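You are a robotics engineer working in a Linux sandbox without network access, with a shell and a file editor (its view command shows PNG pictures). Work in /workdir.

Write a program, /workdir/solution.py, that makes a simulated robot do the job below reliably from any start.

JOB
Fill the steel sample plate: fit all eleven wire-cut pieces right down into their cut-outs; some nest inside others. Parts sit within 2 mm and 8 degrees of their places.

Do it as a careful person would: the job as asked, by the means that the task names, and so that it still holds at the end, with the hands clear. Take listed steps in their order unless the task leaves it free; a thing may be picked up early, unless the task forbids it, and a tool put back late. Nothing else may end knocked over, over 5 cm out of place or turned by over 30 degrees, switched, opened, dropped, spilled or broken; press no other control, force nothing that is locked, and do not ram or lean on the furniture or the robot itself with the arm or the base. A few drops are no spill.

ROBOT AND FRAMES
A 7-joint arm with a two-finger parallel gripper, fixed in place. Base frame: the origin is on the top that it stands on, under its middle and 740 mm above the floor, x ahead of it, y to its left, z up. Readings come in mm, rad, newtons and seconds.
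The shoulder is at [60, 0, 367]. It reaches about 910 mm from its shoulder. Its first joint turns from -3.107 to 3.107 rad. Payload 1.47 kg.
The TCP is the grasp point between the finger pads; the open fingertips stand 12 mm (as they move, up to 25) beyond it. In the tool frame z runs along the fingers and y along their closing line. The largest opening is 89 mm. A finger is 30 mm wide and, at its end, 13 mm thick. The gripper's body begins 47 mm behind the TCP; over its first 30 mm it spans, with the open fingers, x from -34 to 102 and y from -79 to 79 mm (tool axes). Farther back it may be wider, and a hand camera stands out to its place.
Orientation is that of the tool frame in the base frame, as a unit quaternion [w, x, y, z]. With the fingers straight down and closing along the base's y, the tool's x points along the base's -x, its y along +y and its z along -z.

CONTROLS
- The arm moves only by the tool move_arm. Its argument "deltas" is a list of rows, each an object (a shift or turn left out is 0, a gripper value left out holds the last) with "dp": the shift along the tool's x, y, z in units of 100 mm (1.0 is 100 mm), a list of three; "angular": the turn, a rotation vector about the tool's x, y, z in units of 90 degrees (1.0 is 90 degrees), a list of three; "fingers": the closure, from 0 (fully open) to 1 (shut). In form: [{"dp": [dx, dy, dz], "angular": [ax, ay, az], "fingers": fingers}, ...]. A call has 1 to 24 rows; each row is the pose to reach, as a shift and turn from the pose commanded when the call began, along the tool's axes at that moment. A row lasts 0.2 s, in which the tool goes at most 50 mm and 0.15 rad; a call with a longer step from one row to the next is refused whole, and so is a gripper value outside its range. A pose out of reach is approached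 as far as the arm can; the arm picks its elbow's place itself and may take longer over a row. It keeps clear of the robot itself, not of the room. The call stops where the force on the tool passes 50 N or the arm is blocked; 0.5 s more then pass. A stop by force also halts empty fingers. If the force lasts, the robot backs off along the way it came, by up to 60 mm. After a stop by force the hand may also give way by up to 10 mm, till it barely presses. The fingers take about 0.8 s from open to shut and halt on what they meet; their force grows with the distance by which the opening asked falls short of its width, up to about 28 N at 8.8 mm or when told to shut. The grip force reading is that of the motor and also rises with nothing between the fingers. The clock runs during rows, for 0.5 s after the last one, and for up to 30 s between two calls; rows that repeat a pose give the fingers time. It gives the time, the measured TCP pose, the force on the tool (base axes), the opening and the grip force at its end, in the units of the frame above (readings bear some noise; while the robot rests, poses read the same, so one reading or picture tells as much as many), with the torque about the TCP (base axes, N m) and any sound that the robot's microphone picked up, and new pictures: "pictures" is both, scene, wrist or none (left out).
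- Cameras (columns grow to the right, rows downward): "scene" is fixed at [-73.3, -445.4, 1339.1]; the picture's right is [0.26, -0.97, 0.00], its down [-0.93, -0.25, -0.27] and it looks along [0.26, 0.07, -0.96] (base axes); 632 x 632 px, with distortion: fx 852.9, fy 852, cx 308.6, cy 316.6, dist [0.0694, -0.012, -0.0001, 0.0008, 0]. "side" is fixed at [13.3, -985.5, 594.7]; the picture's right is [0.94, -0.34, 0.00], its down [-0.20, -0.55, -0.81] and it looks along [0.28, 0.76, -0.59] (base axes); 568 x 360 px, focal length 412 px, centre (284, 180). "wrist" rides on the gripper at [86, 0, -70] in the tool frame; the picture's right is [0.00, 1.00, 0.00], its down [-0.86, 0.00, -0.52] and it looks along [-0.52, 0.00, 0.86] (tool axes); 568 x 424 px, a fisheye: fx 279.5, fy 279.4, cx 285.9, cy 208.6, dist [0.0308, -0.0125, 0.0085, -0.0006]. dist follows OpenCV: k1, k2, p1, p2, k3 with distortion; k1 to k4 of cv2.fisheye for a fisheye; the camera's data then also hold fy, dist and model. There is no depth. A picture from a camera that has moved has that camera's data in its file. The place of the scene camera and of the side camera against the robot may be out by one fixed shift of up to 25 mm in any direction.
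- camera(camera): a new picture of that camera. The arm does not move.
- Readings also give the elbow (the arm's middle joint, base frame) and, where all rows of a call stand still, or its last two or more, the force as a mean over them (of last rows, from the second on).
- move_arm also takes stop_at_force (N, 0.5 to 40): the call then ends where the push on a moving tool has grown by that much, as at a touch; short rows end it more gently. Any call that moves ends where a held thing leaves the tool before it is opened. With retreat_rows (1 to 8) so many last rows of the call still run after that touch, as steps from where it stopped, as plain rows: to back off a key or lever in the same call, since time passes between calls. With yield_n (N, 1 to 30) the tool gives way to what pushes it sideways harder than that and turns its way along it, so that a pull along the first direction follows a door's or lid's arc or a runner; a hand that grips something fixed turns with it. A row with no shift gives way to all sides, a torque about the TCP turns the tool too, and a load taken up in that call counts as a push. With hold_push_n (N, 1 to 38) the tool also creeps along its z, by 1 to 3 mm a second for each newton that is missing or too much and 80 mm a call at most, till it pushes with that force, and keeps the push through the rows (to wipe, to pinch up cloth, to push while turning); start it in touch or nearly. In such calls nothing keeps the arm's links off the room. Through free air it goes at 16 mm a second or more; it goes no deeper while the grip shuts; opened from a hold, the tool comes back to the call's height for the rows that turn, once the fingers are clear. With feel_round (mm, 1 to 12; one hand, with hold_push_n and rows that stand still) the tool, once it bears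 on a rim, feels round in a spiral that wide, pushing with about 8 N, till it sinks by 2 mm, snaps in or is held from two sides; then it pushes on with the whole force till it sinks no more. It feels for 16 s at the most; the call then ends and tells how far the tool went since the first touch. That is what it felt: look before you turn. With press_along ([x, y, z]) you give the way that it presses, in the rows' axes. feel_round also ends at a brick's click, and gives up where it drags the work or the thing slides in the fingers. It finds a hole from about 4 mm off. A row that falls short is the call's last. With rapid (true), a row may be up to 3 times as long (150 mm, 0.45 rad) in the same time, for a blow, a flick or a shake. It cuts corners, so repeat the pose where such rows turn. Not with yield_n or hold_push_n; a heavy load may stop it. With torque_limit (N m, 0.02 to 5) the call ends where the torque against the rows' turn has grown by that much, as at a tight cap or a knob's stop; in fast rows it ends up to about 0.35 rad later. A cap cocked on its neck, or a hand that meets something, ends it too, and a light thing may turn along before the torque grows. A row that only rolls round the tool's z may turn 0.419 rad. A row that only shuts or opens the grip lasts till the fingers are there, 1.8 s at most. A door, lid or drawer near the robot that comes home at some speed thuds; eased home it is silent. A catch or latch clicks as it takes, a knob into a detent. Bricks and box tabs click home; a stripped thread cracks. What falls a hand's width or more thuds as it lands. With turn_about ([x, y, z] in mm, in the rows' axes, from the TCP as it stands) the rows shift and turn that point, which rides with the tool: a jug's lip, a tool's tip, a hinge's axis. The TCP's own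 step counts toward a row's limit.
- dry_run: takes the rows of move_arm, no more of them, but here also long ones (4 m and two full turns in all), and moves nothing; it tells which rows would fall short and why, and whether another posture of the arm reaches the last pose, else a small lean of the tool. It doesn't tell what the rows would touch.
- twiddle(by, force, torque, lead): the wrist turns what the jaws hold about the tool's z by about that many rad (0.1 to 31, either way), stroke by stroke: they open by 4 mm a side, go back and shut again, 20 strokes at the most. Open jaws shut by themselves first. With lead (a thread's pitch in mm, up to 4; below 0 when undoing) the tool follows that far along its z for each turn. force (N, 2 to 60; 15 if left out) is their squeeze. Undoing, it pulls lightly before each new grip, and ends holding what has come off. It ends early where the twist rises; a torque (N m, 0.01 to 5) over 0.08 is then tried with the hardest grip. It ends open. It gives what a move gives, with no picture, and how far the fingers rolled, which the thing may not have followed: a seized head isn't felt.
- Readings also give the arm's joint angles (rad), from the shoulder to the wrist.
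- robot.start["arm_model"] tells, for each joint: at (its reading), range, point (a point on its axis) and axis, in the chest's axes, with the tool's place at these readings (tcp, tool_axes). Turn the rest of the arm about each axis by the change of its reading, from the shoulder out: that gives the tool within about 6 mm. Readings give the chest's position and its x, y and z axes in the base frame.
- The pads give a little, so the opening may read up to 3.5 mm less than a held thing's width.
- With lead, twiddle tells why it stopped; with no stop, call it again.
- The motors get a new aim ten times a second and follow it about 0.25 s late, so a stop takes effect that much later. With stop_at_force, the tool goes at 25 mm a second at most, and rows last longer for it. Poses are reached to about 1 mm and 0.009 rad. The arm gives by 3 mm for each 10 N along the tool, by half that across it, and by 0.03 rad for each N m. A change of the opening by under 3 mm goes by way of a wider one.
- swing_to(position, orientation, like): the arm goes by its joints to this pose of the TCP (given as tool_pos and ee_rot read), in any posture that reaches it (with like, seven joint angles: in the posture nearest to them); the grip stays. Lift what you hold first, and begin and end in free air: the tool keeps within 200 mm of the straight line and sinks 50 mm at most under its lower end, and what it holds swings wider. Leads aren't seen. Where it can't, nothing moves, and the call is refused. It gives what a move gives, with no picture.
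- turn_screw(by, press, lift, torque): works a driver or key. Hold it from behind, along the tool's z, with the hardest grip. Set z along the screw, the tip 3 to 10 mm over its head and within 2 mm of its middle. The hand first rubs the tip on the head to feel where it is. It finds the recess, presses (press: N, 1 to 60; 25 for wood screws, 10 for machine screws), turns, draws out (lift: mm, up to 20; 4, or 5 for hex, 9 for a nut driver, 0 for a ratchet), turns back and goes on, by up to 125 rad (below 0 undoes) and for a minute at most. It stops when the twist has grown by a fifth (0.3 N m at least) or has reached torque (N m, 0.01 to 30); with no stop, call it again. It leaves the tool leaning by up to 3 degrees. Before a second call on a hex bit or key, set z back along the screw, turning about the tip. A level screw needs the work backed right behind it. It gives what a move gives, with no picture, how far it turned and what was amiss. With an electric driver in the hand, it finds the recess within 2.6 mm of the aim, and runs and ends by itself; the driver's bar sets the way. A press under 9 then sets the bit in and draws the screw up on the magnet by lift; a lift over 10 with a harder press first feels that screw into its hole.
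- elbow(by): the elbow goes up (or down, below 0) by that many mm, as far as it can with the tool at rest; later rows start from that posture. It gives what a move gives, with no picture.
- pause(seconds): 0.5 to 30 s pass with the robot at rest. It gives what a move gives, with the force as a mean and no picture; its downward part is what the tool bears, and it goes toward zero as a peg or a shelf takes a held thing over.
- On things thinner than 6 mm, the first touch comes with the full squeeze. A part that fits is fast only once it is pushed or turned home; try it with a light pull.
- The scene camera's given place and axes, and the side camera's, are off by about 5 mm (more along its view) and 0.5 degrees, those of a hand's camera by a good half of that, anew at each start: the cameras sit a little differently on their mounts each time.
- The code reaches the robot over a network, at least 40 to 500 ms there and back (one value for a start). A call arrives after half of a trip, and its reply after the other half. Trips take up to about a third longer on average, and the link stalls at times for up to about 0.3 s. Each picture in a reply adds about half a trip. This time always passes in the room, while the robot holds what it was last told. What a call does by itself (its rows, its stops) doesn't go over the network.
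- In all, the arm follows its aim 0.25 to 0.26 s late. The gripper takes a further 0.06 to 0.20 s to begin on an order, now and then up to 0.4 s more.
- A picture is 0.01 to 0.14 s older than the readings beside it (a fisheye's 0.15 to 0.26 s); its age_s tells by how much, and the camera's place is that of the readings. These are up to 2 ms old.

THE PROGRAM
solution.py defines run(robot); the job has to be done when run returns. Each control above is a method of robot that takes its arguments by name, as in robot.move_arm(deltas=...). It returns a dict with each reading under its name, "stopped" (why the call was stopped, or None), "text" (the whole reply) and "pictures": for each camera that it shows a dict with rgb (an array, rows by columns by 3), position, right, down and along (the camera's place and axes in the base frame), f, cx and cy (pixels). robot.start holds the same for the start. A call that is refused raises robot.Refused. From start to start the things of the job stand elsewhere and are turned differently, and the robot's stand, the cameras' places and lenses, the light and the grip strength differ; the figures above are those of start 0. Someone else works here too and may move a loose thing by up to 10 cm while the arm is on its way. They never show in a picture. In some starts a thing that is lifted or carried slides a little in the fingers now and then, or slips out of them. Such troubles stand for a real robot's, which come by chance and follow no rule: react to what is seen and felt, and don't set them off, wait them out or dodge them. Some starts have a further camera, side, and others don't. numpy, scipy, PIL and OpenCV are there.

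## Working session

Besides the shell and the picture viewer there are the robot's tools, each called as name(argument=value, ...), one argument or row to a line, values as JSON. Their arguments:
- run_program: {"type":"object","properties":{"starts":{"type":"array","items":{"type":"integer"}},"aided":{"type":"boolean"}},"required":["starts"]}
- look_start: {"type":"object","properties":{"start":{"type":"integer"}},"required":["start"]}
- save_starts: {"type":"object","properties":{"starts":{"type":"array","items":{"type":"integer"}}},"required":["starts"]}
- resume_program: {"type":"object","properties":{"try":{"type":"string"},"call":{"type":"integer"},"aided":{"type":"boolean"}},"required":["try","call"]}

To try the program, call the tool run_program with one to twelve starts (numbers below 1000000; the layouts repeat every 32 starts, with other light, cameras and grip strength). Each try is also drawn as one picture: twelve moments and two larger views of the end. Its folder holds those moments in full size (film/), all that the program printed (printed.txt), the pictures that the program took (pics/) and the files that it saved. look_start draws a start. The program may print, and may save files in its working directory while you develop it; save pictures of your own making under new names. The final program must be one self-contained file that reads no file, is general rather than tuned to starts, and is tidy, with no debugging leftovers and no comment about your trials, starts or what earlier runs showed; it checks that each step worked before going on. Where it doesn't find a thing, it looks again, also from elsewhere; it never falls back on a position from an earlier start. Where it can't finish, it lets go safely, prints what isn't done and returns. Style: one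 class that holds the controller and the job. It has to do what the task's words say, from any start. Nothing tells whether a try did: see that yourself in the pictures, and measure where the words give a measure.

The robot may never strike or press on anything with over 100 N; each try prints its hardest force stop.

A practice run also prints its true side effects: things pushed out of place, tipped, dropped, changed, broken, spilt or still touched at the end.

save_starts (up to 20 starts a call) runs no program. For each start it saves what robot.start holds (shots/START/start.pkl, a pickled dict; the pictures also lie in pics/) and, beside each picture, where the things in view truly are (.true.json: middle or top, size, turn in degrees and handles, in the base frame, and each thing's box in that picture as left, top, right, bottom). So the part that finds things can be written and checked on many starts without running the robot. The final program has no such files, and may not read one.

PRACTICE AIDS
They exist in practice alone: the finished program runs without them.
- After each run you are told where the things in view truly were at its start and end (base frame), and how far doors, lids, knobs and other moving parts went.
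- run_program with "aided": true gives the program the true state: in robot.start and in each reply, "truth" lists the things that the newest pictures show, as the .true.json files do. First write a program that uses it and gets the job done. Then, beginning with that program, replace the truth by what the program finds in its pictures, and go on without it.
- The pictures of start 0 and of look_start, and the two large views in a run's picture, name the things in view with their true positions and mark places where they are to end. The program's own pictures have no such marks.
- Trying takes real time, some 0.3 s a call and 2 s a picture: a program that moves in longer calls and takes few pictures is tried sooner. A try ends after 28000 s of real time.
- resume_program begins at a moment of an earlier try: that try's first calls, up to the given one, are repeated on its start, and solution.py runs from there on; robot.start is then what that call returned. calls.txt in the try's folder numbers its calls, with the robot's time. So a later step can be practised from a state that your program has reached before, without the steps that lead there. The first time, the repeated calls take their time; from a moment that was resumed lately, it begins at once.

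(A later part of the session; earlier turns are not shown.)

View /workdir/pics/m0.png

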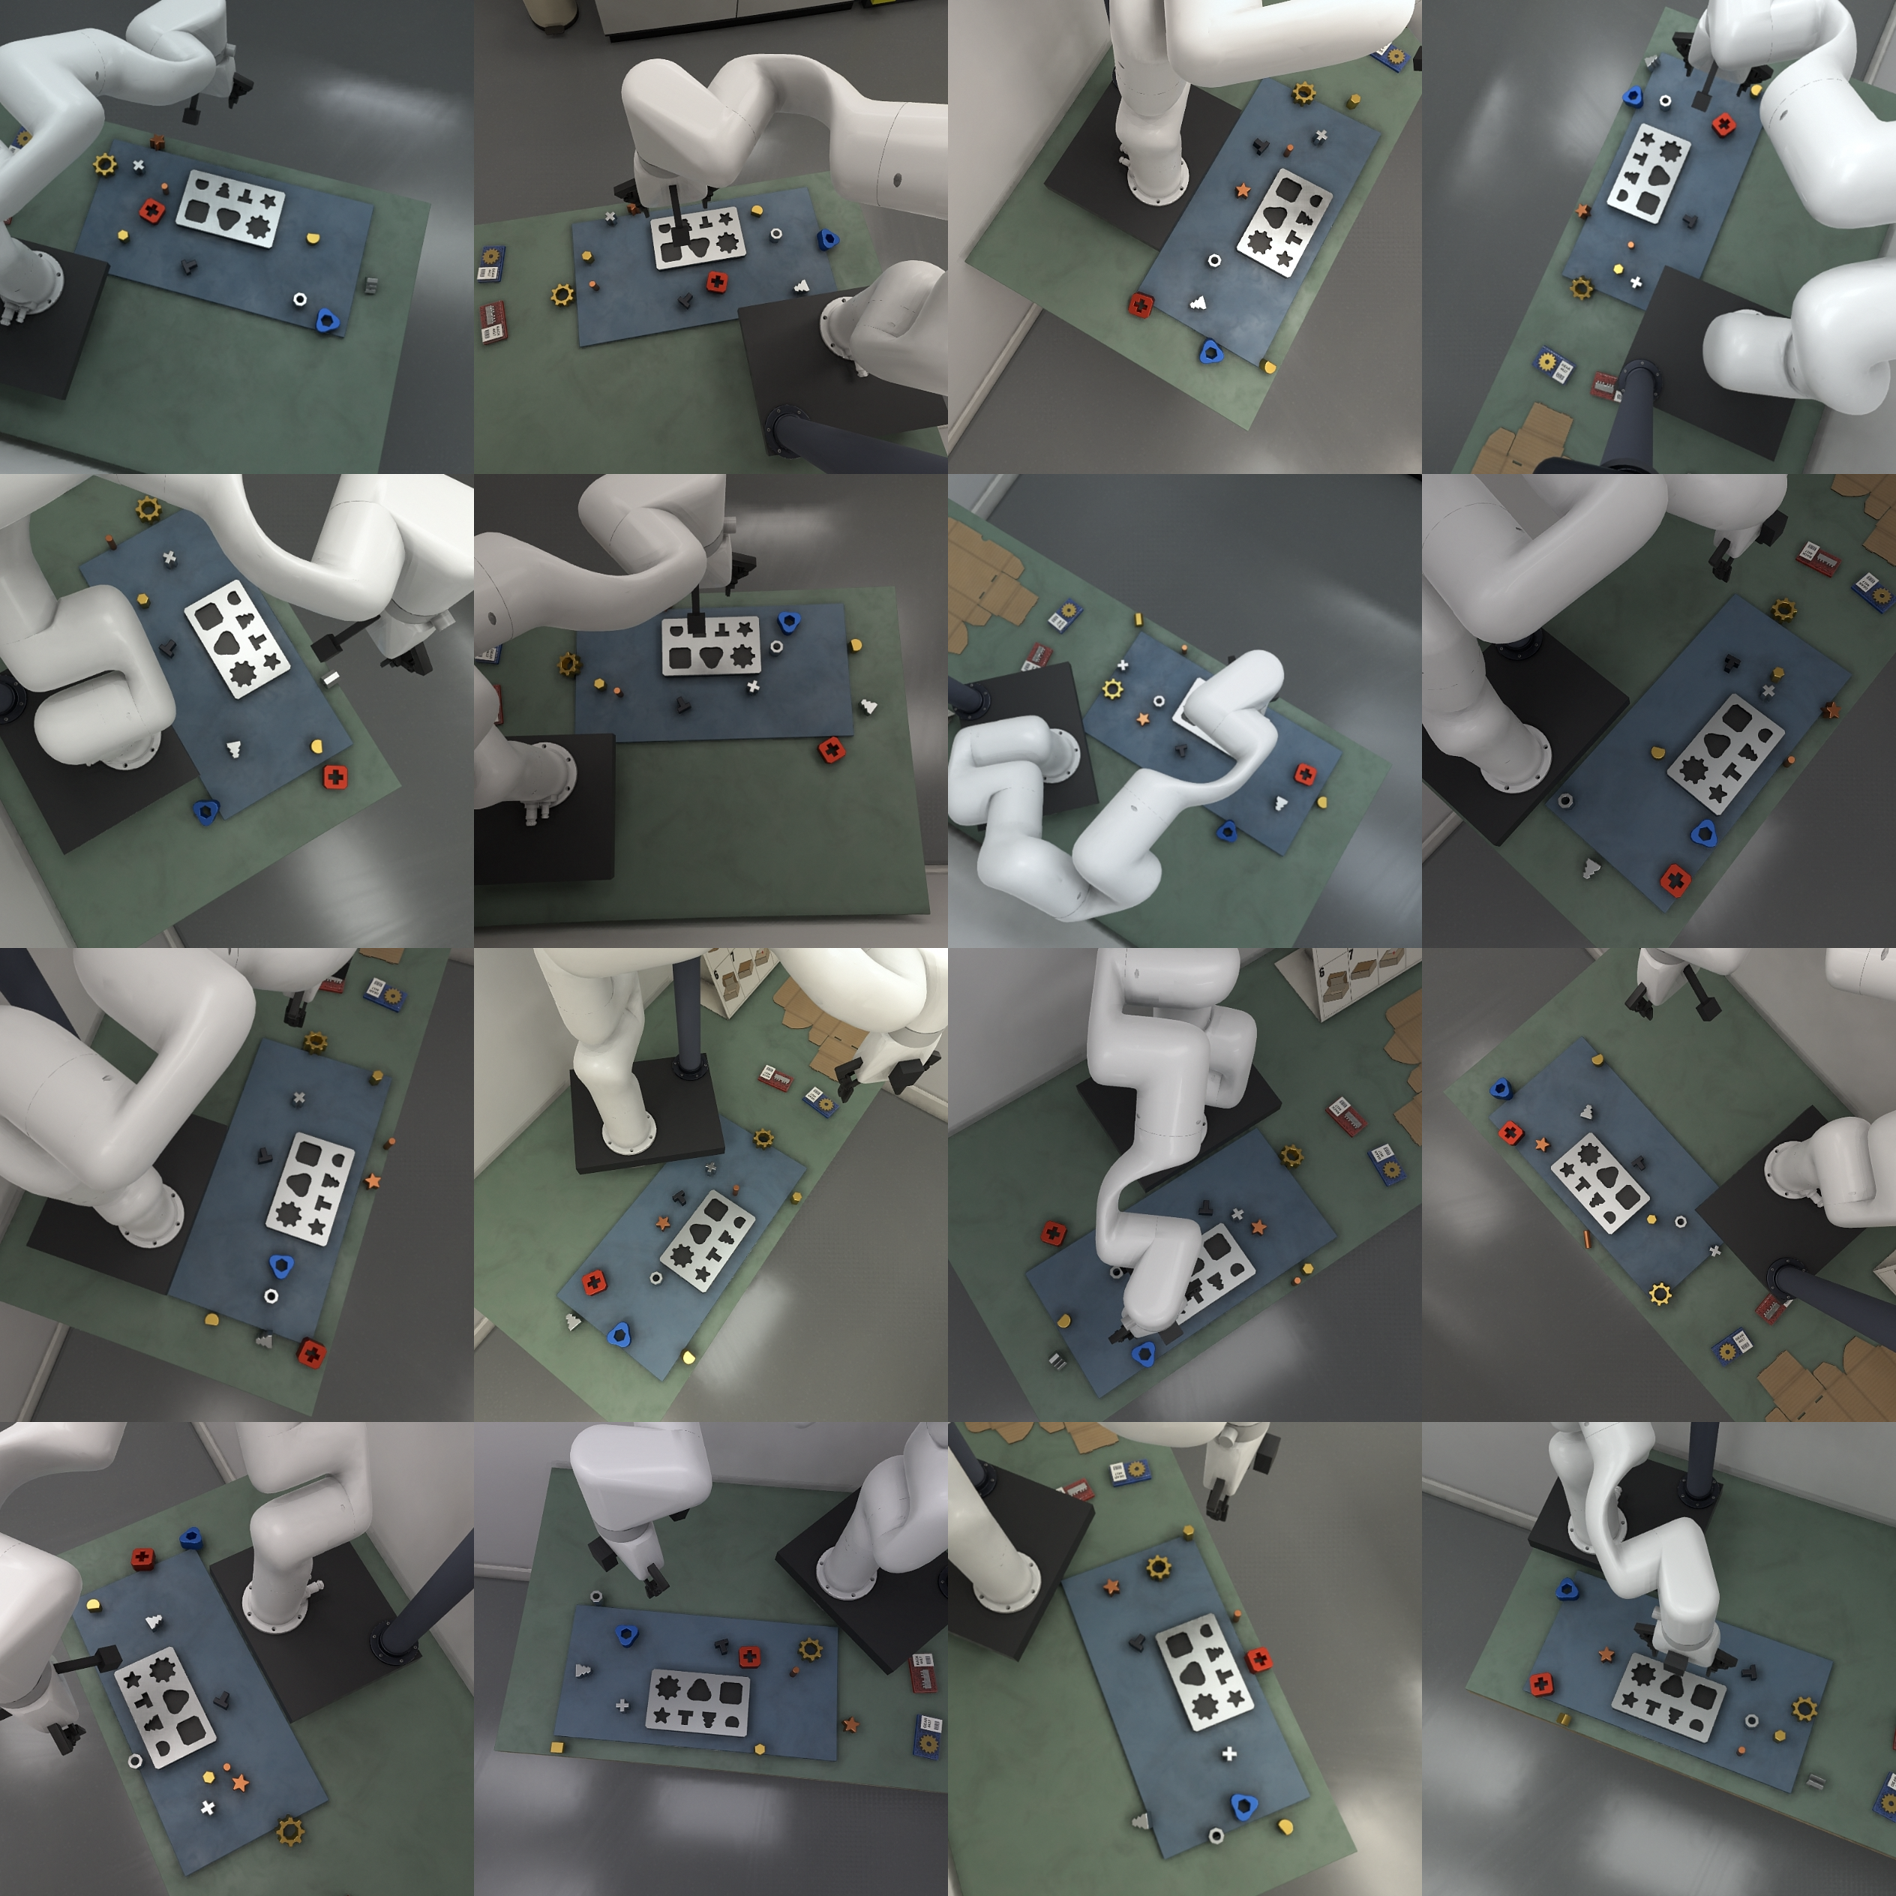

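```bash
cd /workdir; cat > tab.py <<'E'
import json,glob,pickle,collections
C=collections.defaultdict(collections.Counter)
for s in range(40):
    T={}
    for c in ['scene','wrist','side']:
        try:
            for t in json.load(open(f'shots/{s}/pics/000_{c}.true.json'))['things']: T[t['name']]=t
        except FileNotFoundError: pass
    d=pickle.load(open(f'shots/{s}/start.pkl','rb'))
    P=T.get('sample plate',{'centre':None,'yaw':None}); B=T.get('sample kit board',{'centre':None,'yaw':None})
    if s>20:
      print(s,len(T),len(d['pictures']),d['tool_pos'],'plate',P['centre'],P['yaw'],'board',B['centre'],B['yaw'])
      print('    ',[(n,[int(v) for v in t['centre']],t.get('tilt')) for n,t in T.items() if not n.startswith('sample') and not 'case' in n and (t.get('tilt') or t.get('foot_top_z',[0])[0]!=10)])
    if s<32:
      for n,t in T.items():
        tl=t.get('tilt',-1)
        C[n]['up' if tl==0 else 'lean' if tl<45 else 'lying' if tl<135 else 'flip']+=1
for n in C: print(n,dict(C[n]))
E
python3 tab.py; python3 - <<'E'
import json
print([t for c in ['scene','wrist','side'] for t in json.load(open(f'/workdir/shots/21/pics/000_{c}.true.json'))['things'] if 'tilt' not in t])
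print([t['name'] for c in ['scene'] for t in json.load(open(f'/workdir/shots/9/pics/000_{c}.true.json'))['things']])
print([t for c in ['scene'] for t in json.load(open(f'/workdir/shots/9/pics/000_{c}.true.json'))['things']][-3:])
E
```

```text
21 15 3 [270.8, 273.4, 321.4] plate None None board None None
     [('gear', [427, 199, 18], 17), ('lobed cam', [597, -326, 15], 16), ('star', [183, 178, 11], 0), ('flatted disc', [631, 19, 11], 90), ('hexagon', [516, 115, 16], 0), ('brown mailer left inner wall', [30, 421, 2], None), ('brown mailer left wall top', [8, 443, 2], None)]
22 13 3 [281.5, 380.9, 346.4] plate [364.0, 110.0, 19.0] 135.0 board None None
     [('lobed cam', [398, -240, 17], 15), ('square block', [533, -190, 11], 0), ('fir tree root', [599, -110, 11], 0), ('hexagon', [357, 280, 11], 90), ('cross', [59, 276, 14], 90)]
23 13 3 [127.8, -399.4, 325.7] plate [335.0, -330.0, 19.0] 90.0 board [280.0, -330.0, 5.0] 90.0
     [('lobed cam', [438, -539, 19], 20), ('square block', [93, -566, 11], 0), ('octagon sleeve', [214, -669, 16], 0)]
24 13 3 [478.8, -168.1, 267.8] plate [470.0, 4.0, 19.0] 135.0 board [431.0, -35.0, 5.0] 135.0
     [('star', [487, 150, 11], 0), ('flatted disc', [445, -294, 11], 90), ('cross', [578, 62, 16], 0), ('round pin', [186, 190, 21], 0)]
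25 13 3 [365.4, -304.5, 323.7] plate [470.0, 4.0, 19.0] 135.0 board [431.0, -35.0, 5.0] 135.0
     [('lobed cam', [429, -301, 11], 0), ('star', [333, 288, 18], 27), ('fir tree root', [654, -269, 11], 0)]
26 14 3 [484.8, 224.4, 249.4] plate [470.0, 4.0, 19.0] 135.0 board [431.0, -35.0, 5.0] 135.0
     [('gear', [191, 186, 16], 12), ('lobed cam', [709, -235, 11], 0), ('star', [441, 186, 16], 24), ('fir tree root', [516, -345, 18], 25), ('flatted disc', [562, -367, 11], 0)]
27 13 3 [285.4, -243.9, 303.0] plate [335.0, -330.0, 19.0] 90.0 board [280.0, -330.0, 5.0] 90.0
     [('lobed cam', [451, -411, 16], 17), ('flatted disc', [206, -661, 11], 0), ('cross', [457, -282, 14], 90)]
28 13 3 [459.1, -60.5, 271.8] plate [335.0, -30.0, 19.0] 90.0 board [280.0, -30.0, 5.0] 90.0
     [('lobed cam', [269, -365, 11], 0), ('star', [449, 73, 11], 0), ('flatted disc', [454, -303, 11], 90), ('cross', [379, 300, 16], 0), ('round pin', [327, 294, 21], 0)]
29 13 3 [449.4, -1.7, 336.2] plate [470.0, 4.0, 19.0] 135.0 board [431.0, -35.0, 5.0] 135.0
     [('square block', [554, -364, 17], 13), ('fir tree root', [441, -310, 11], 0), ('hexagon', [438, 192, 16], 0)]
30 13 3 [399.8, 223.8, 344.9] plate [335.0, 70.0, 19.0] 90.0 board [280.0, 70.0, 5.0] 90.0
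     [('square block', [174, -263, 11], 0), ('star', [449, 326, 15], 20), ('flatted disc', [348, -267, 11], 0), ('octagon sleeve', [452, 131, 16], 0), ('cross', [451, 200, 16], 0)]
31 14 3 [526.7, -89.7, 257.6] plate [335.0, -330.0, 19.0] 90.0 board [280.0, -330.0, 5.0] 90.0
     [('lobed cam', [292, -642, 17], 22), ('star', [441, -291, 17], 27), ('fir tree root', [91, -548, 11], 0), ('flatted disc', [450, -375, 11], 90), ('hexagon', [457, -224, 11], 90), ('cross', [334, -4, 16], 0)]
32 13 3 [405.7, -313.6, 258.4] plate [335.0, -330.0, 19.0] 90.0 board [280.0, -330.0, 5.0] 90.0
     [('star', [445, -129, 16], 23), ('fir tree root', [252, -659, 11], 90)]
33 13 3 [464.1, 263.9, 282.1] plate [335.0, 270.0, 19.0] 90.0 board [280.0, 270.0, 5.0] 90.0
     [('gear', [252, 598, 11], 0), ('lobed cam', [274, -35, 20], 19), ('star', [443, 411, 16], 24)]
34 15 3 [318.9, 293.8, 267.6] plate [335.0, 70.0, 19.0] 90.0 board [280.0, 70.0, 5.0] 90.0
     [('lobed cam', [327, -249, 17], 15), ('square block', [155, -240, 18], 18), ('flatted disc', [443, -220, 16], 27), ('hexagon', [340, 404, 16], 0)]
35 13 3 [317.2, 423.9, 258.5] plate [330.0, 335.0, 19.0] 180.0 board [330.0, 280.0, 5.0] 180.0
     [('gear', [23, 371, 19], 21), ('lobed cam', [489, 446, 17], 16), ('star', [187, 443, 16], 26), ('fir tree root', [591, 436, 19], 28)]
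36 14 3 [410.4, 283.2, 350.9] plate [335.0, 70.0, 19.0] 90.0 board [280.0, 70.0, 5.0] 90.0
     [('gear', [316, 400, 11], 0), ('lobed cam', [109, -199, 16], 16), ('square block', [362, -266, 11], 0), ('star', [441, 195, 16], 28), ('octagon sleeve', [457, -95, 14], 90)]
37 11 3 [-20.7, -420.6, 336.4] plate None None board None None
     [('gear', [303, -20, 18], 18), ('square block', [100, -578, 11], 0), ('star', [440, -229, 17], 27), ('fir tree root', [194, -660, 11], 0), ('flatted disc', [329, -648, 11], 0)]
38 13 3 [420.7, 273.7, 345.8] plate [470.0, 4.0, 19.0] 135.0 board None None
     [('lobed cam', [423, -267, 16], 15), ('flatted disc', [661, -248, 11], 0), ('hexagon', [326, 312, 11], 90), ('round pin', [423, 204, 21], 0)]
39 13 3 [481.3, 92.0, 303.7] plate [335.0, 270.0, 19.0] 90.0 board [280.0, 270.0, 5.0] 90.0
     [('gear', [237, 599, 11], 0), ('star', [439, 472, 18], 26), ('fir tree root', [279, -61, 11], 0), ('round pin', [438, 333, 21], 0)]
gear {'up': 24, 'lean': 8}
lobed cam {'up': 18, 'lean': 14}
square block {'up': 26, 'lean': 6}
star {'lean': 11, 'up': 21}
tee piece {'up': 32}
fir tree root {'lying': 3, 'up': 25, 'lean': 4}
flatted disc {'up': 23, 'lean': 2, 'lying': 7}
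octagon sleeve {'up': 31, 'lying': 1}
hexagon {'up': 28, 'lying': 4}
cross {'up': 28, 'lying': 3, 'lean': 1}
round pin {'up': 31, 'lying': 1}
sample plate {'up': 29}
sample kit board {'up': 29}
blue parts case {'up': 11}
red parts case {'up': 4}
brown mailer left inner wall {'lean': 1}
brown mailer left wall top {'lean': 1}
[{'name': 'brown mailer left inner wall', 'centre': [30.0, 421.0, 2.0], 'handles': [[45.0, 406.0, 2.0]], 'moves': 'turns', 'axis': [-0.71, -0.71, 0.0], 'pivot': [10.0, 441.0, 2.0], 'now': 0.0, 'shut_open': [90.0, 0.0], 'box': [125, -9, 193, 46]}, {'name': 'brown mailer left wall top', 'centre': [8.0, 443.0, 2.0], 'moves': 'turns', 'axis': [-0.71, -0.71, 0.0], 'pivot': [5.0, 446.0, 2.0], 'now': 0.0, 'shut_open': [90.0, 0.0], 'box': [124, -9, 178, 19]}, {'name': 'brown mailer left inner wall', 'centre': [30.0, 421.0, 2.0], 'handles': [[45.0, 406.0, 2.0]], 'moves': 'turns', 'axis': [-0.71, -0.71, 0.0], 'pivot': [10.0, 441.0, 2.0], 'now': 0.0, 'shut_open': [90.0, 0.0], 'box': [353, -81, 442, 5]}, {'name': 'brown mailer left wall top', 'centre': [8.0, 443.0, 2.0], 'moves': 'turns', 'axis': [-0.71, -0.71, 0.0], 'pivot': [5.0, 446.0, 2.0], 'now': 0.0, 'shut_open': [90.0, 0.0], 'box': [386, -78, 437, -20]}, {'name': 'brown mailer left inner wall', 'centre': [30.0, 421.0, 2.0], 'handles': [[45.0, 406.0, 2.0]], 'moves': 'turns', 'axis': [-0.71, -0.71, 0.0], 'pivot': [10.0, 441.0, 2.0], 'now': 0.0, 'shut_open': [90.0, 0.0], 'box': [489, 125, 537, 161]}, {'name': 'brown mailer left wall top', 'centre': [8.0, 443.0, 2.0], 'moves': 'turns', 'axis': [-0.71, -0.71, 0.0], 'pivot': [5.0, 446.0, 2.0], 'now': 0.0, 'shut_open': [90.0, 0.0], 'box': [507, 124, 539, 153]}]
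['gear', 'lobed cam', 'square block', 'star', 'tee piece', 'fir tree root', 'flatted disc', 'octagon sleeve', 'hexagon', 'cross', 'round pin', 'blue parts case', 'red parts case']
[{'name': 'round pin', 'centre': [223.0, 230.0, 31.0], 'size': [14.0, 14.0, 42.0], 'yaw': -150.0, 'tilt': 0, 'foot_top_z': [10.0, 52.0], 'box': [345, 316, 353, 331]}, {'name': 'blue parts case', 'centre': [0.0, 509.0, 9.0], 'size': [88.0, 50.0, 17.0], 'yaw': -143.0, 'tilt': 0, 'foot_top_z': [0.0, 17.0], 'box': [437, 184, 488, 227]}, {'name': 'red parts case', 'centre': [-96.0, 407.0, 9.0], 'size': [88.0, 50.0, 17.0], 'yaw': -128.0, 'tilt': 0, 'foot_top_z': [0.0, 17.0], 'box': [378, 154, 427, 193]}]
```

View /workdir/pics/m1.png

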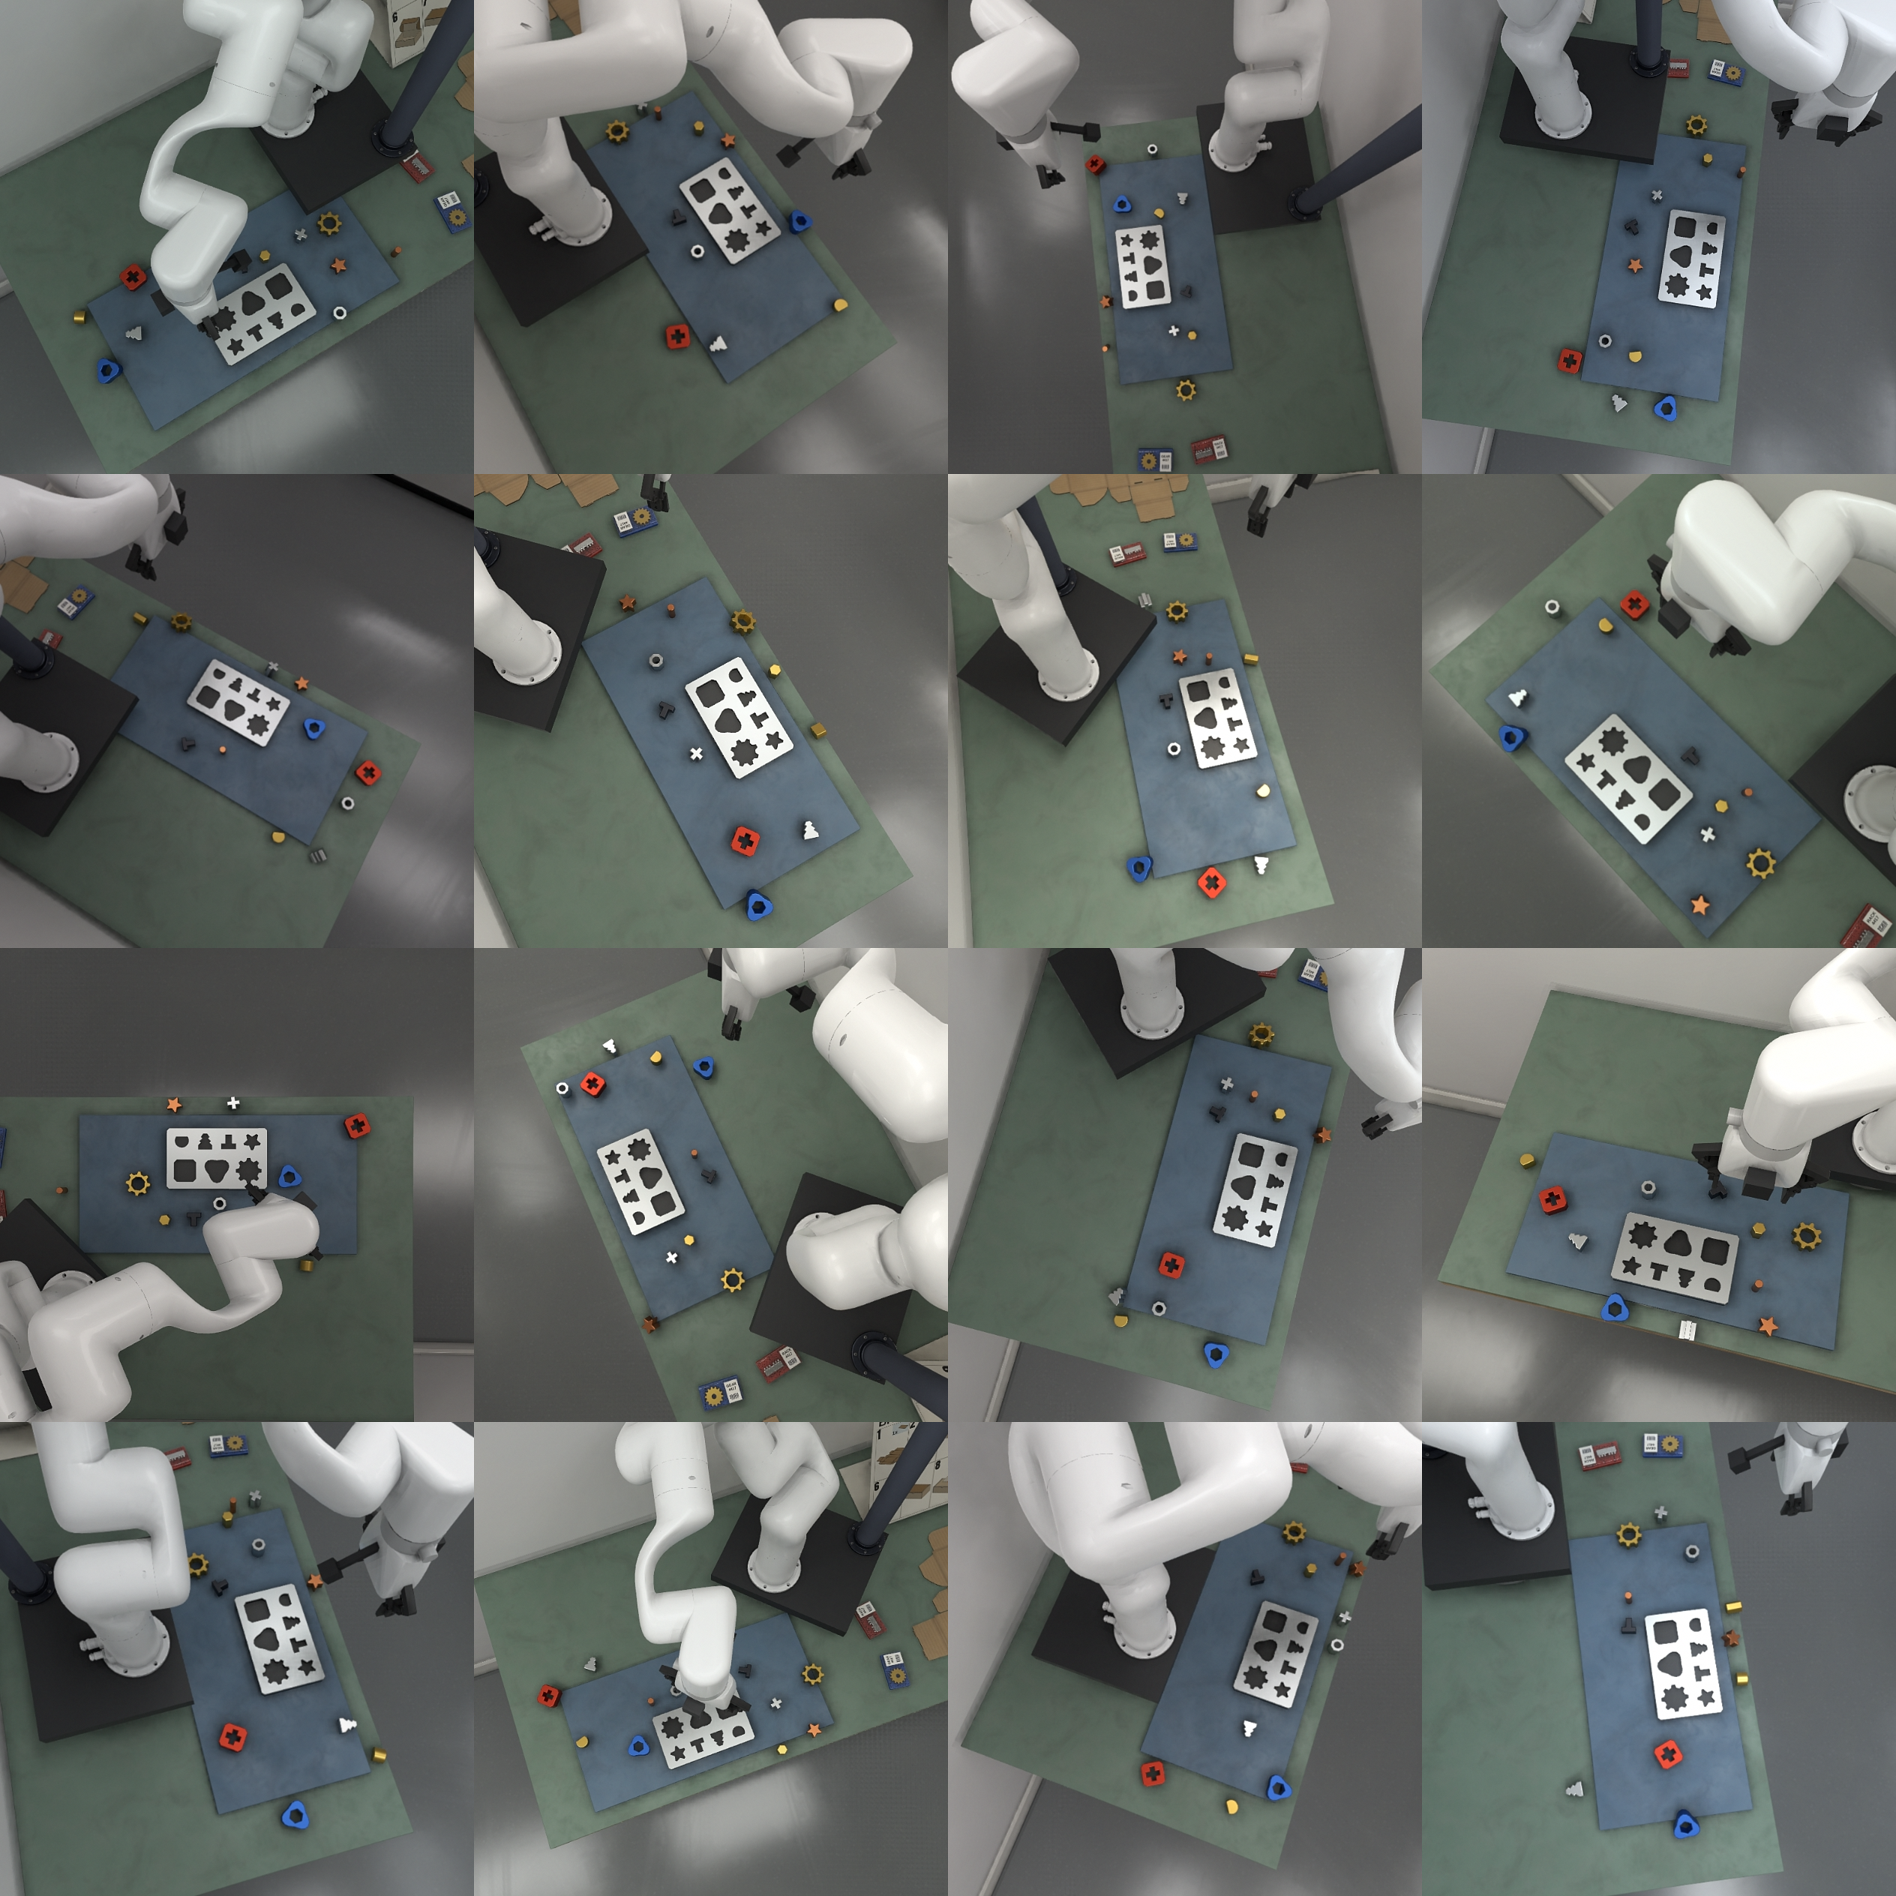

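```bash
cd /workdir; cat > solution.py <<'E'
import numpy as np, pickle, time, os
from scipy.spatial.transform import Rotation as Rot
def pose(r):
    w,x,y,z=r['ee_rot']; return np.array(r['tool_pos'],float),Rot.from_quat([x,y,z,w]).as_matrix()
def down(yaw,tilt=0):
    # yaw: direction of tool x (camera side) in base
    c,s=np.cos(yaw),np.sin(yaw)
    return np.array([[c,s,0],[s,-c,0],[0,0,-1.]])@Rot.from_rotvec([0,tilt,0]).as_matrix()
class X:
    def __init__(s,robot): s.robot=robot; s.r=robot.start; s.log=[]; s.t0=time.time()
    def go(s,p,R,fingers=None,pic=None,tag=''):
        for it in range(4):
            p0,R0=pose(s.r)
            dp=R0.T@(np.array(p)-p0); rv=Rot.from_matrix(R0.T@R).as_rotvec()
            n=int(max(1,np.ceil(np.linalg.norm(dp)/45),np.ceil(np.linalg.norm(rv)/0.14)))
            rows=[{'dp':list(dp*(i+1)/n/100),'angular':list(rv*(i+1)/n/(np.pi/2))} for i in range(n)][:22]
            if fingers is not None:
                for q in rows: q['fingers']=fingers
            s.r=s.robot.move_arm(deltas=rows)
            if n<=22: break
        p1,R1=pose(s.r)
        print(tag,'t',s.r['t'],'real %.1f'%(time.time()-s.t0),'err',np.round(p1-p,2),np.round(Rot.from_matrix(R1@R.T).as_rotvec(),4),s.r['joint angles'],s.r['stopped'],s.r['width'])
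        if pic:
            s.r2=s.robot.pause(seconds=0.5)
            p2,R2=pose(s.r2); print('   after pause',np.round(p2-p1,2))
            s.r=s.r2
            c=s.robot.camera(camera=pic); c=dict(c); c['tag']=tag; c['prev']=s.r2; s.log.append(c)
            if len(s.log)==1: print(c.keys(),c['text'])
def run(robot):
    print(os.getcwd(),os.cpu_count(),[a for a in dir(robot) if not a.startswith('_')])
    x=X(robot)
    T={t['name']:t for t in robot.start['truth']['things']} if isinstance(robot.start['truth'],dict) else {t['name']:t for t in robot.start['truth']}
    print(T.keys())
    def view(c,yaw,d,tilt,tag):
        R=down(yaw,tilt); cam=np.array([86,0,-70.]); al=np.array([-.517,0,.856])
        x.go(np.array(c)-R@(cam+al*d),R,pic='wrist',tag=tag)
    P=np.array([335,-330,28.])
    x.go([400,-300,200],down(np.pi))
    x.go([400,-300,200],down(np.pi/2))
    for yaw in (np.pi/2,0,-np.pi/2):
        view(P,yaw,220,0,'plate')
        view(P,yaw,170,0.54,'plate')
    x.go([335,-330,150],down(0))
    for dx in (-30,30):
        for dy in (-70,0,70):
            view(P+[dx,dy,0],0,140,0.3,'plate')
    for n in ['tee piece','hexagon','square block','round pin','cross','gear','star','flatted disc','fir tree root','octagon sleeve','lobed cam']:
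        c=np.array(T[n]['centre']); c[2]=T[n]['foot_top_z'][1]
        p0,R0=pose(x.r); x.go([p0[0],p0[1],130],R0)
        x.go([c[0],c[1],130],down(-0.4))
        view(c,-0.4,150,0.45,n)
        view(c,0.8,140,0,n)
        view(c,-1.6,140,0,n)
    pickle.dump(x.log,open('log.pkl','wb'))
E
```

```text
(no output)
```

run_program(
  starts=[0],
  aided=true,
)

```text
start 0: the program ran to its end; ended at 145 s after 160 calls; force stops 0; side effects: none; picture: runs/004_start0/film.png
truly, at the start (base frame, mm): gear middle [359.0, -37.0, 21.0], turned 16.0 degrees; lobed cam middle [154.0, -583.0, 21.0], turned -58.0 degrees; square block middle [284.0, -168.0, 21.0], turned -16.0 degrees; star middle [445.0, -129.0, 16.0], turned 26.0 degrees; tee piece middle [190.0, -280.0, 21.0], turned 40.0 degrees; fir tree root middle [252.0, -659.0, 11.0], turned 9.0 degrees; flatted disc middle [314.0, -518.0, 21.0], turned 99.0 degrees; octagon sleeve middle [178.0, -521.0, 26.0], turned -85.0 degrees; hexagon middle [213.0, -127.0, 26.0], turned 112.0 degrees; cross middle [373.0, -111.0, 26.0], turned 157.0 degrees; round pin middle [338.0, -182.0, 31.0], turned -50.0 degrees; sample plate middle [335.0, -330.0, 19.0], turned 90.0 degrees; sample kit board middle [280.0, -330.0, 5.0], turned 90.0 degrees
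truly, at the end (base frame, mm): gear middle [359.0, -37.0, 21.0], turned 16.0 degrees; lobed cam middle [154.0, -583.0, 21.0], turned -58.0 degrees; square block middle [284.0, -168.0, 21.0], turned -16.0 degrees; star middle [445.0, -129.0, 16.0], turned 26.0 degrees; tee piece middle [190.0, -280.0, 21.0], turned 40.0 degrees; fir tree root middle [252.0, -659.0, 11.0], turned 9.0 degrees; flatted disc middle [314.0, -518.0, 21.0], turned 99.0 degrees; octagon sleeve middle [178.0, -521.0, 26.0], turned -85.0 degrees; hexagon middle [213.0, -127.0, 26.0], turned 112.0 degrees; cross middle [373.0, -111.0, 26.0], turned 157.0 degrees; round pin middle [338.0, -182.0, 31.0], turned -50.0 degrees; sample plate middle [335.0, -330.0, 19.0], turned 90.0 degrees; sample kit board middle [280.0, -330.0, 5.0], turned 90.0 degrees
6] None 88.7
   after pause [ 0.1  0.  -0.1]
flatted disc t 114.0 real 133.7 err [  0.6  185.89  46.76] [-0.0174 -0.6222  2.8476] [0.14, 1.772, -1.723, 2.046, 1.599, 2.217, 3.06] None 88.7
   after pause [0. 0. 0.]
 t 116.5 real 136.7 err [ 0.  -0.1  0.8] [0. 0. 0.] [0.14, 1.751, -1.716, 2.044, 1.583, 2.201, 3.058] None 88.7
 t 117.4 real 137.5 err [ 62.3 340.5   0.8] [ 0.2619 -0.4067  1.6806] [0.145, 1.717, -1.698, 2.046, 1.56, 2.171, 3.056] None 88.7
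fir tree root t 118.4 real 138.1 err [ 92.2  327.25  51.89] [0.0363 0.0477 1.7199] [0.148, 1.682, -1.677, 2.046, 1.539, 2.138, 3.056] None 88.7
   after pause [-0.1 -0.2  0.1]
fir tree root t 121.0 real 141.6 err [ 69.19 342.07  49.16] [ 0.388  -0.1589  0.5009] [0.106, 1.847, -1.768, 2.03, 1.649, 2.272, 3.06] None 88.7
   after pause [0.3 0.  0.3]
fir tree root t 123.5 real 144.6 err [ 59.7  318.69  49.46] [-0.0151 -0.6059  2.841 ] [0.129, 1.689, -1.679, 2.03, 1.546, 2.129, 3.063] None 88.7
   after pause [-0.2  0.  -0.1]
 t 126.0 real 147.4 err [-0.1 -0.1 -0.7] [0. 0. 0.] [0.129, 1.688, -1.681, 2.032, 1.545, 2.129, 3.063] None 88.7
 t 127.0 real 148.0 err [133.8 194.2  -0.8] [ 0.2569 -0.3934  1.6725] [0.129, 1.688, -1.681, 2.032, 1.545, 2.129, 3.063] None 88.7
octagon sleeve t 128.0 real 149.1 err [163.1  181.85  37.39] [0.0343 0.0636 1.7109] [0.131, 1.689, -1.677, 2.037, 1.545, 2.128, 3.06] None 88.7
   after pause [0. 0. 0.]
octagon sleeve t 131.0 real 152.2 err [128.19 187.67  33.46] [ 0.361  -0.1496  0.4668] [0.098, 1.656, -1.655, 2.032, 1.525, 2.061, 3.058] None 88.7
   after pause [-0.1 -0.1 -0.1]
octagon sleeve t 133.5 real 155.3 err [118.2  164.19  33.36] [-0.0102 -0.5564  2.8234] [0.099, 1.656, -1.655, 2.032, 1.525, 2.061, 3.058] None 88.7
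   after pause [0. 0. 0.]
 t 136.0 real 158.6 err [0.9 0.9 0.2] [0. 0. 0.] [0.101, 1.649, -1.663, 2.032, 1.515, 2.065, 3.058] None 88.7
 t 137.0 real 159.1 err [142.4 240.4  -0.6] [ 0.2386 -0.3628  1.6498] [0.096, 1.681, -1.677, 2.033, 1.536, 2.091, 3.056] None 88.7
lobed cam t 137.9 real 160.0 err [173.   227.55  48.49] [0.0229 0.0955 1.684 ] [0.096, 1.679, -1.677, 2.033, 1.536, 2.091, 3.054] None 88.7
   after pause [0. 0. 0.]
lobed cam t 140.4 real 163.2 err [139.39 234.07  43.96] [ 0.3393 -0.1361  0.441 ] [0.054, 1.682, -1.67, 2.016, 1.539, 2.061, 3.058] None 88.7
   after pause [0.1 0.2 0. ]
lobed cam t 143.0 real 166.2 err [129.6  210.89  43.96] [-0.0055 -0.5194  2.8031] [0.056, 1.682, -1.672, 2.018, 1.539, 2.061, 3.058] None 88.7
   after pause [0. 0. 0.]
```

```bash
cd /workdir; ls runs/004_start0 runs/004_start0/pics | head -30; grep -v "after pause" runs/004_start0/printed.txt | cut -c1-260 | head -50; head -5 runs/004_start0/calls.txt | cut -c1-300
```

```text
runs/004_start0:
calls.txt
film
film.png
log.pkl
pics
printed.txt
solution.py

runs/004_start0/pics:
000_scene.json
000_scene.png
000_side.json
000_side.png
000_wrist.json
000_wrist.png
006_wrist.json
006_wrist.png
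010_wrist.json
010_wrist.png
013_wrist.json
013_wrist.png
017_wrist.json
017_wrist.png
020_wrist.json
020_wrist.png
024_wrist.json
024_wrist.png
028_wrist.json
028_wrist.png
/workdir/runs/004_start0 2 ['Refused', 'start']
dict_keys(['gear', 'lobed cam', 'square block', 'star', 'tee piece', 'fir tree root', 'flatted disc', 'octagon sleeve', 'hexagon', 'cross', 'round pin', 'sample plate', 'sample kit board'])
 t 1.3 real 0.8 err [ 0.5 -0.5  0.4] [0. 0. 0.] [-0.918, 0.138, 0.195, 2.274, -0.038, 0.733, 2.447] None 88.7
 t 5.4 real 3.0 err [-1.5  1.5 -0.5] [ 0.0014 -0.0014  0.0509] [0.564, 1.593, -1.792, 2.162, 1.466, 1.77, 3.058] None 88.7
plate t 7.3 real 4.7 err [ 1.6  -0.34 -1.02] [0.0042 0.0014 0.    ] [0.588, 1.663, -1.672, 2.337, 1.566, 1.712, 2.967] None 88.7
dict_keys(['stopped', 'text', 'taken', 'truth', 'pictures', 'tag', 'prev']) taken
plate t 10.5 real 8.3 err [0.1  0.31 0.15] [-0.0048  0.002   0.0035] [-0.094, 1.527, -1.477, 1.688, 1.421, 1.997, 2.913] None 88.7
plate t 13.3 real 11.9 err [-25.44 -34.1  -46.72] [ 0.3769 -0.3725  1.3717] [-0.042, 1.553, -1.522, 1.765, 1.484, 2.004, 3.061] None 88.7
plate t 15.8 real 15.2 err [ 39.61 -33.4    5.95] [-0.0024  0.0737  1.4023] [-0.037, 1.669, -1.607, 1.772, 1.58, 2.11, 3.063] None 88.7
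plate t 18.4 real 18.9 err [  2.6   -5.56 -46.52] [ 0.     -0.725   2.8789] [-0.038, 1.667, -1.607, 1.772, 1.58, 2.11, 3.063] None 88.7
plate t 21.0 real 22.4 err [  2.6  -70.51   6.05] [0.0687 0.0693 2.9735] [-0.038, 1.667, -1.607, 1.772, 1.58, 2.11, 3.063] None 88.7
 t 23.6 real 25.8 err [  2.6 -33.3 -50.2] [ 0.3768 -0.3768  1.3626] [-0.038, 1.667, -1.607, 1.772, 1.58, 2.11, 3.063] None 88.7
plate t 24.5 real 26.6 err [60.34 36.7  28.21] [ 0.1678 -0.1282  1.3944] [-0.038, 1.667, -1.607, 1.772, 1.58, 2.11, 3.063] None 88.7
plate t 27.1 real 29.9 err [ 60.34 -33.3   28.21] [ 0.1678 -0.1282  1.3944] [-0.038, 1.667, -1.607, 1.772, 1.58, 2.11, 3.063] None 88.7
plate t 29.6 real 33.4 err [  60.34 -103.4    28.21] [ 0.1678 -0.1282  1.3944] [-0.038, 1.667, -1.607, 1.772, 1.58, 2.11, 3.063] None 88.7
plate t 32.2 real 36.7 err [ 0.34 36.6  28.21] [ 0.1678 -0.1282  1.3944] [-0.038, 1.667, -1.607, 1.772, 1.58, 2.11, 3.063] None 88.7
plate t 34.8 real 39.9 err [  0.34 -33.3   28.21] [ 0.1678 -0.1282  1.3944] [-0.038, 1.667, -1.607, 1.772, 1.58, 2.11, 3.063] None 88.7
plate t 37.2 real 43.0 err [   0.34 -103.3    28.21] [ 0.1678 -0.1282  1.3944] [-0.038, 1.667, -1.607, 1.772, 1.58, 2.11, 3.063] None 88.7
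 t 39.8 real 46.5 err [-0.3 -0.2 -1.2] [-0.0027  0.0009 -0.0027] [-0.042, 1.635, -1.656, 1.768, 1.538, 2.15, 3.058] None 88.7
 t 40.9 real 47.5 err [147.  -82.9  -1.2] [ 0.3076 -0.47    1.7437] [-0.04, 1.634, -1.655, 1.775, 1.538, 2.15, 3.063] None 88.7
tee piece t 41.8 real 48.1 err [177.6  -95.75  47.89] [ 0.0634 -0.0175  1.7929] [-0.04, 1.634, -1.655, 1.775, 1.538, 2.15, 3.063] None 88.7
tee piece t 44.3 real 51.5 err [148.09 -67.63  43.86] [ 0.433  -0.1788  0.5525] [0.002, 1.628, -1.642, 1.845, 1.525, 2.11, 3.058] None 88.7
tee piece t 47.0 real 55.5 err [137.9  -91.41  43.86] [-0.0141 -0.6784  2.8887] [0.003, 1.628, -1.642, 1.845, 1.527, 2.11, 3.058] None 88.7
 t 49.5 real 58.6 err [-0.1  0.6  0. ] [ 0.      0.0006 -0.0027] [0.002, 1.621, -1.649, 1.845, 1.518, 2.114, 3.058] None 88.7
 t 50.4 real 59.6 err [ 1.149e+02 -2.285e+02  2.000e-01] [ 0.2865 -0.438   1.7267] [0.007, 1.646, -1.665, 1.852, 1.534, 2.135, 3.054] None 88.7
hexagon t 51.4 real 60.2 err [ 143.2  -238.05   38.69] [0.0487 0.0155 1.7564] [0.012, 1.688, -1.691, 1.871, 1.567, 2.175, 3.058] None 88.7
hexagon t 54.0 real 63.2 err [ 112.99 -202.03   36.26] [ 0.4066 -0.1665  0.5115] [0.07, 1.742, -1.714, 1.963, 1.59, 2.196, 3.058] None 88.7
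hexagon t 56.5 real 66.6 err [ 103.5  -225.71   36.06] [-0.0135 -0.6408  2.8537] [0.066, 1.742, -1.714, 1.958, 1.59, 2.197, 3.06] None 88.7
 t 59.0 real 69.5 err [ 0.   0.1 -1.1] [0. 0. 0.] [0.066, 1.74, -1.716, 1.958, 1.588, 2.197, 3.06] None 88.7
 t 59.9 real 70.1 err [  32.9 -171.    -1.2] [ 0.2722 -0.4164  1.6887] [0.066, 1.74, -1.716, 1.958, 1.588, 2.197, 3.06] None 88.7
square block t 60.9 real 70.8 err [  63.3  -183.85   47.89] [0.0445 0.0395 1.7305] [0.066, 1.74, -1.716, 1.958, 1.588, 2.197, 3.06] None 88.7
square block t 63.5 real 74.1 err [  41.89 -159.73   47.26] [ 0.4011 -0.1689  0.5116] [0.079, 1.74, -1.716, 1.974, 1.59, 2.192, 3.056] None 88.7
square block t 66.0 real 77.2 err [  31.6  -181.21   46.66] [-0.0154 -0.626   2.857 ] [0.077, 1.798, -1.747, 1.983, 1.628, 2.243, 3.058] None 88.7
 t 68.6 real 80.7 err [ 0.   0.2 -0.6] [0. 0. 0.] [0.079, 1.773, -1.735, 1.981, 1.611, 2.224, 3.056] None 88.7
 t 69.5 real 81.4 err [ -21.9 -153.5   -0.5] [ 0.264  -0.4099  1.6902] [0.079, 1.773, -1.735, 1.981, 1.611, 2.224, 3.056] None 88.7
round pin t 70.5 real 82.1 err [   7.7  -163.15   28.59] [0.0359 0.0455 1.7196] [0.089, 1.773, -1.733, 1.995, 1.611, 2.224, 3.06] None 88.7
round pin t 73.2 real 85.5 err [ -13.41 -139.83   26.56] [ 0.3999 -0.1716  0.5044] [0.094, 1.754, -1.717, 1.998, 1.597, 2.203, 3.06] None 88.7
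round pin t 75.7 real 88.9 err [ -23.4  -163.31   26.56] [-0.0216 -0.6268  2.8495] [0.094, 1.754, -1.717, 1.998, 1.597, 2.203, 3.06] None 88.7
 t 78.2 real 92.1 err [-0.3  1.1  0.1] [ 0.0016  0.0018 -0.0024] [0.101, 1.724, -1.703, 2.002, 1.573, 2.18, 3.056] None 88.7
 t 79.2 real 92.9 err [ -57.8 -217.9    0.4] [ 0.2611 -0.4113  1.683 ] [0.117, 1.642, -1.658, 2.009, 1.518, 2.103, 3.06] None 88.7
cross t 80.1 real 93.6 err [ -27.   -228.45   39.09] [0.0353 0.0451 1.7224] [0.126, 1.642, -1.658, 2.016, 1.518, 2.103, 3.06] None 88.7
cross t 82.7 real 96.7 err [ -48.51 -204.53   37.16] [ 0.3999 -0.1716  0.5044] [0.122, 1.707, -1.691, 2.021, 1.56, 2.161, 3.058] None 88.7
cross t 85.2 real 100.2 err [ -58.4  -227.81   37.16] [-0.0216 -0.6268  2.8495] [0.122, 1.707, -1.691, 2.021, 1.56, 2.161, 3.058] None 88.7
 t 87.7 real 103.4 err [ 0.  -0.1  0.4] [0. 0. 0.] [0.122, 1.705, -1.693, 2.021, 1.559, 2.162, 3.056] None 88.7
 t 88.7 real 104.2 err [ -43.9 -288.2    0.3] [ 0.2611 -0.4113  1.683 ] [0.122, 1.705, -1.693, 2.021, 1.557, 2.162, 3.056] None 88.7
gear t 89.6 real 105.4 err [ -13.5  -301.05   49.39] [0.0353 0.0451 1.7224] [0.122, 1.705, -1.693, 2.021, 1.557, 2.162, 3.056] None 88.7
gear t 92.2 real 108.6 err [ -35.41 -272.33   47.66] [ 0.3957 -0.1668  0.5018] [0.131, 1.81, -1.747, 2.046, 1.623, 2.253, 3.058] None 88.7
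gear t 94.8 real 111.8 err [ -45.2  -295.71   47.66] [-0.0174 -0.6222  2.8476] [0.129, 1.81, -1.745, 2.046, 1.623, 2.253, 3.058] None 88.7
 t 97.3 real 115.1 err [ 0.   0.2 -0.7] [ 0.0012 -0.0016 -0.0003] [0.133, 1.794, -1.737, 2.046, 1.613, 2.238, 3.058] None 88.7
 t 98.3 real 115.7 err [-131.  -189.8    0. ] [ 0.2619 -0.4067  1.6806] [0.133, 1.792, -1.738, 2.046, 1.611, 2.239, 3.056] None 88.7
1 1.3 s move_arm
2 5.4 s move_arm
3 7.3 s move_arm
4 8.6 s pause
5 8.8 s camera
```

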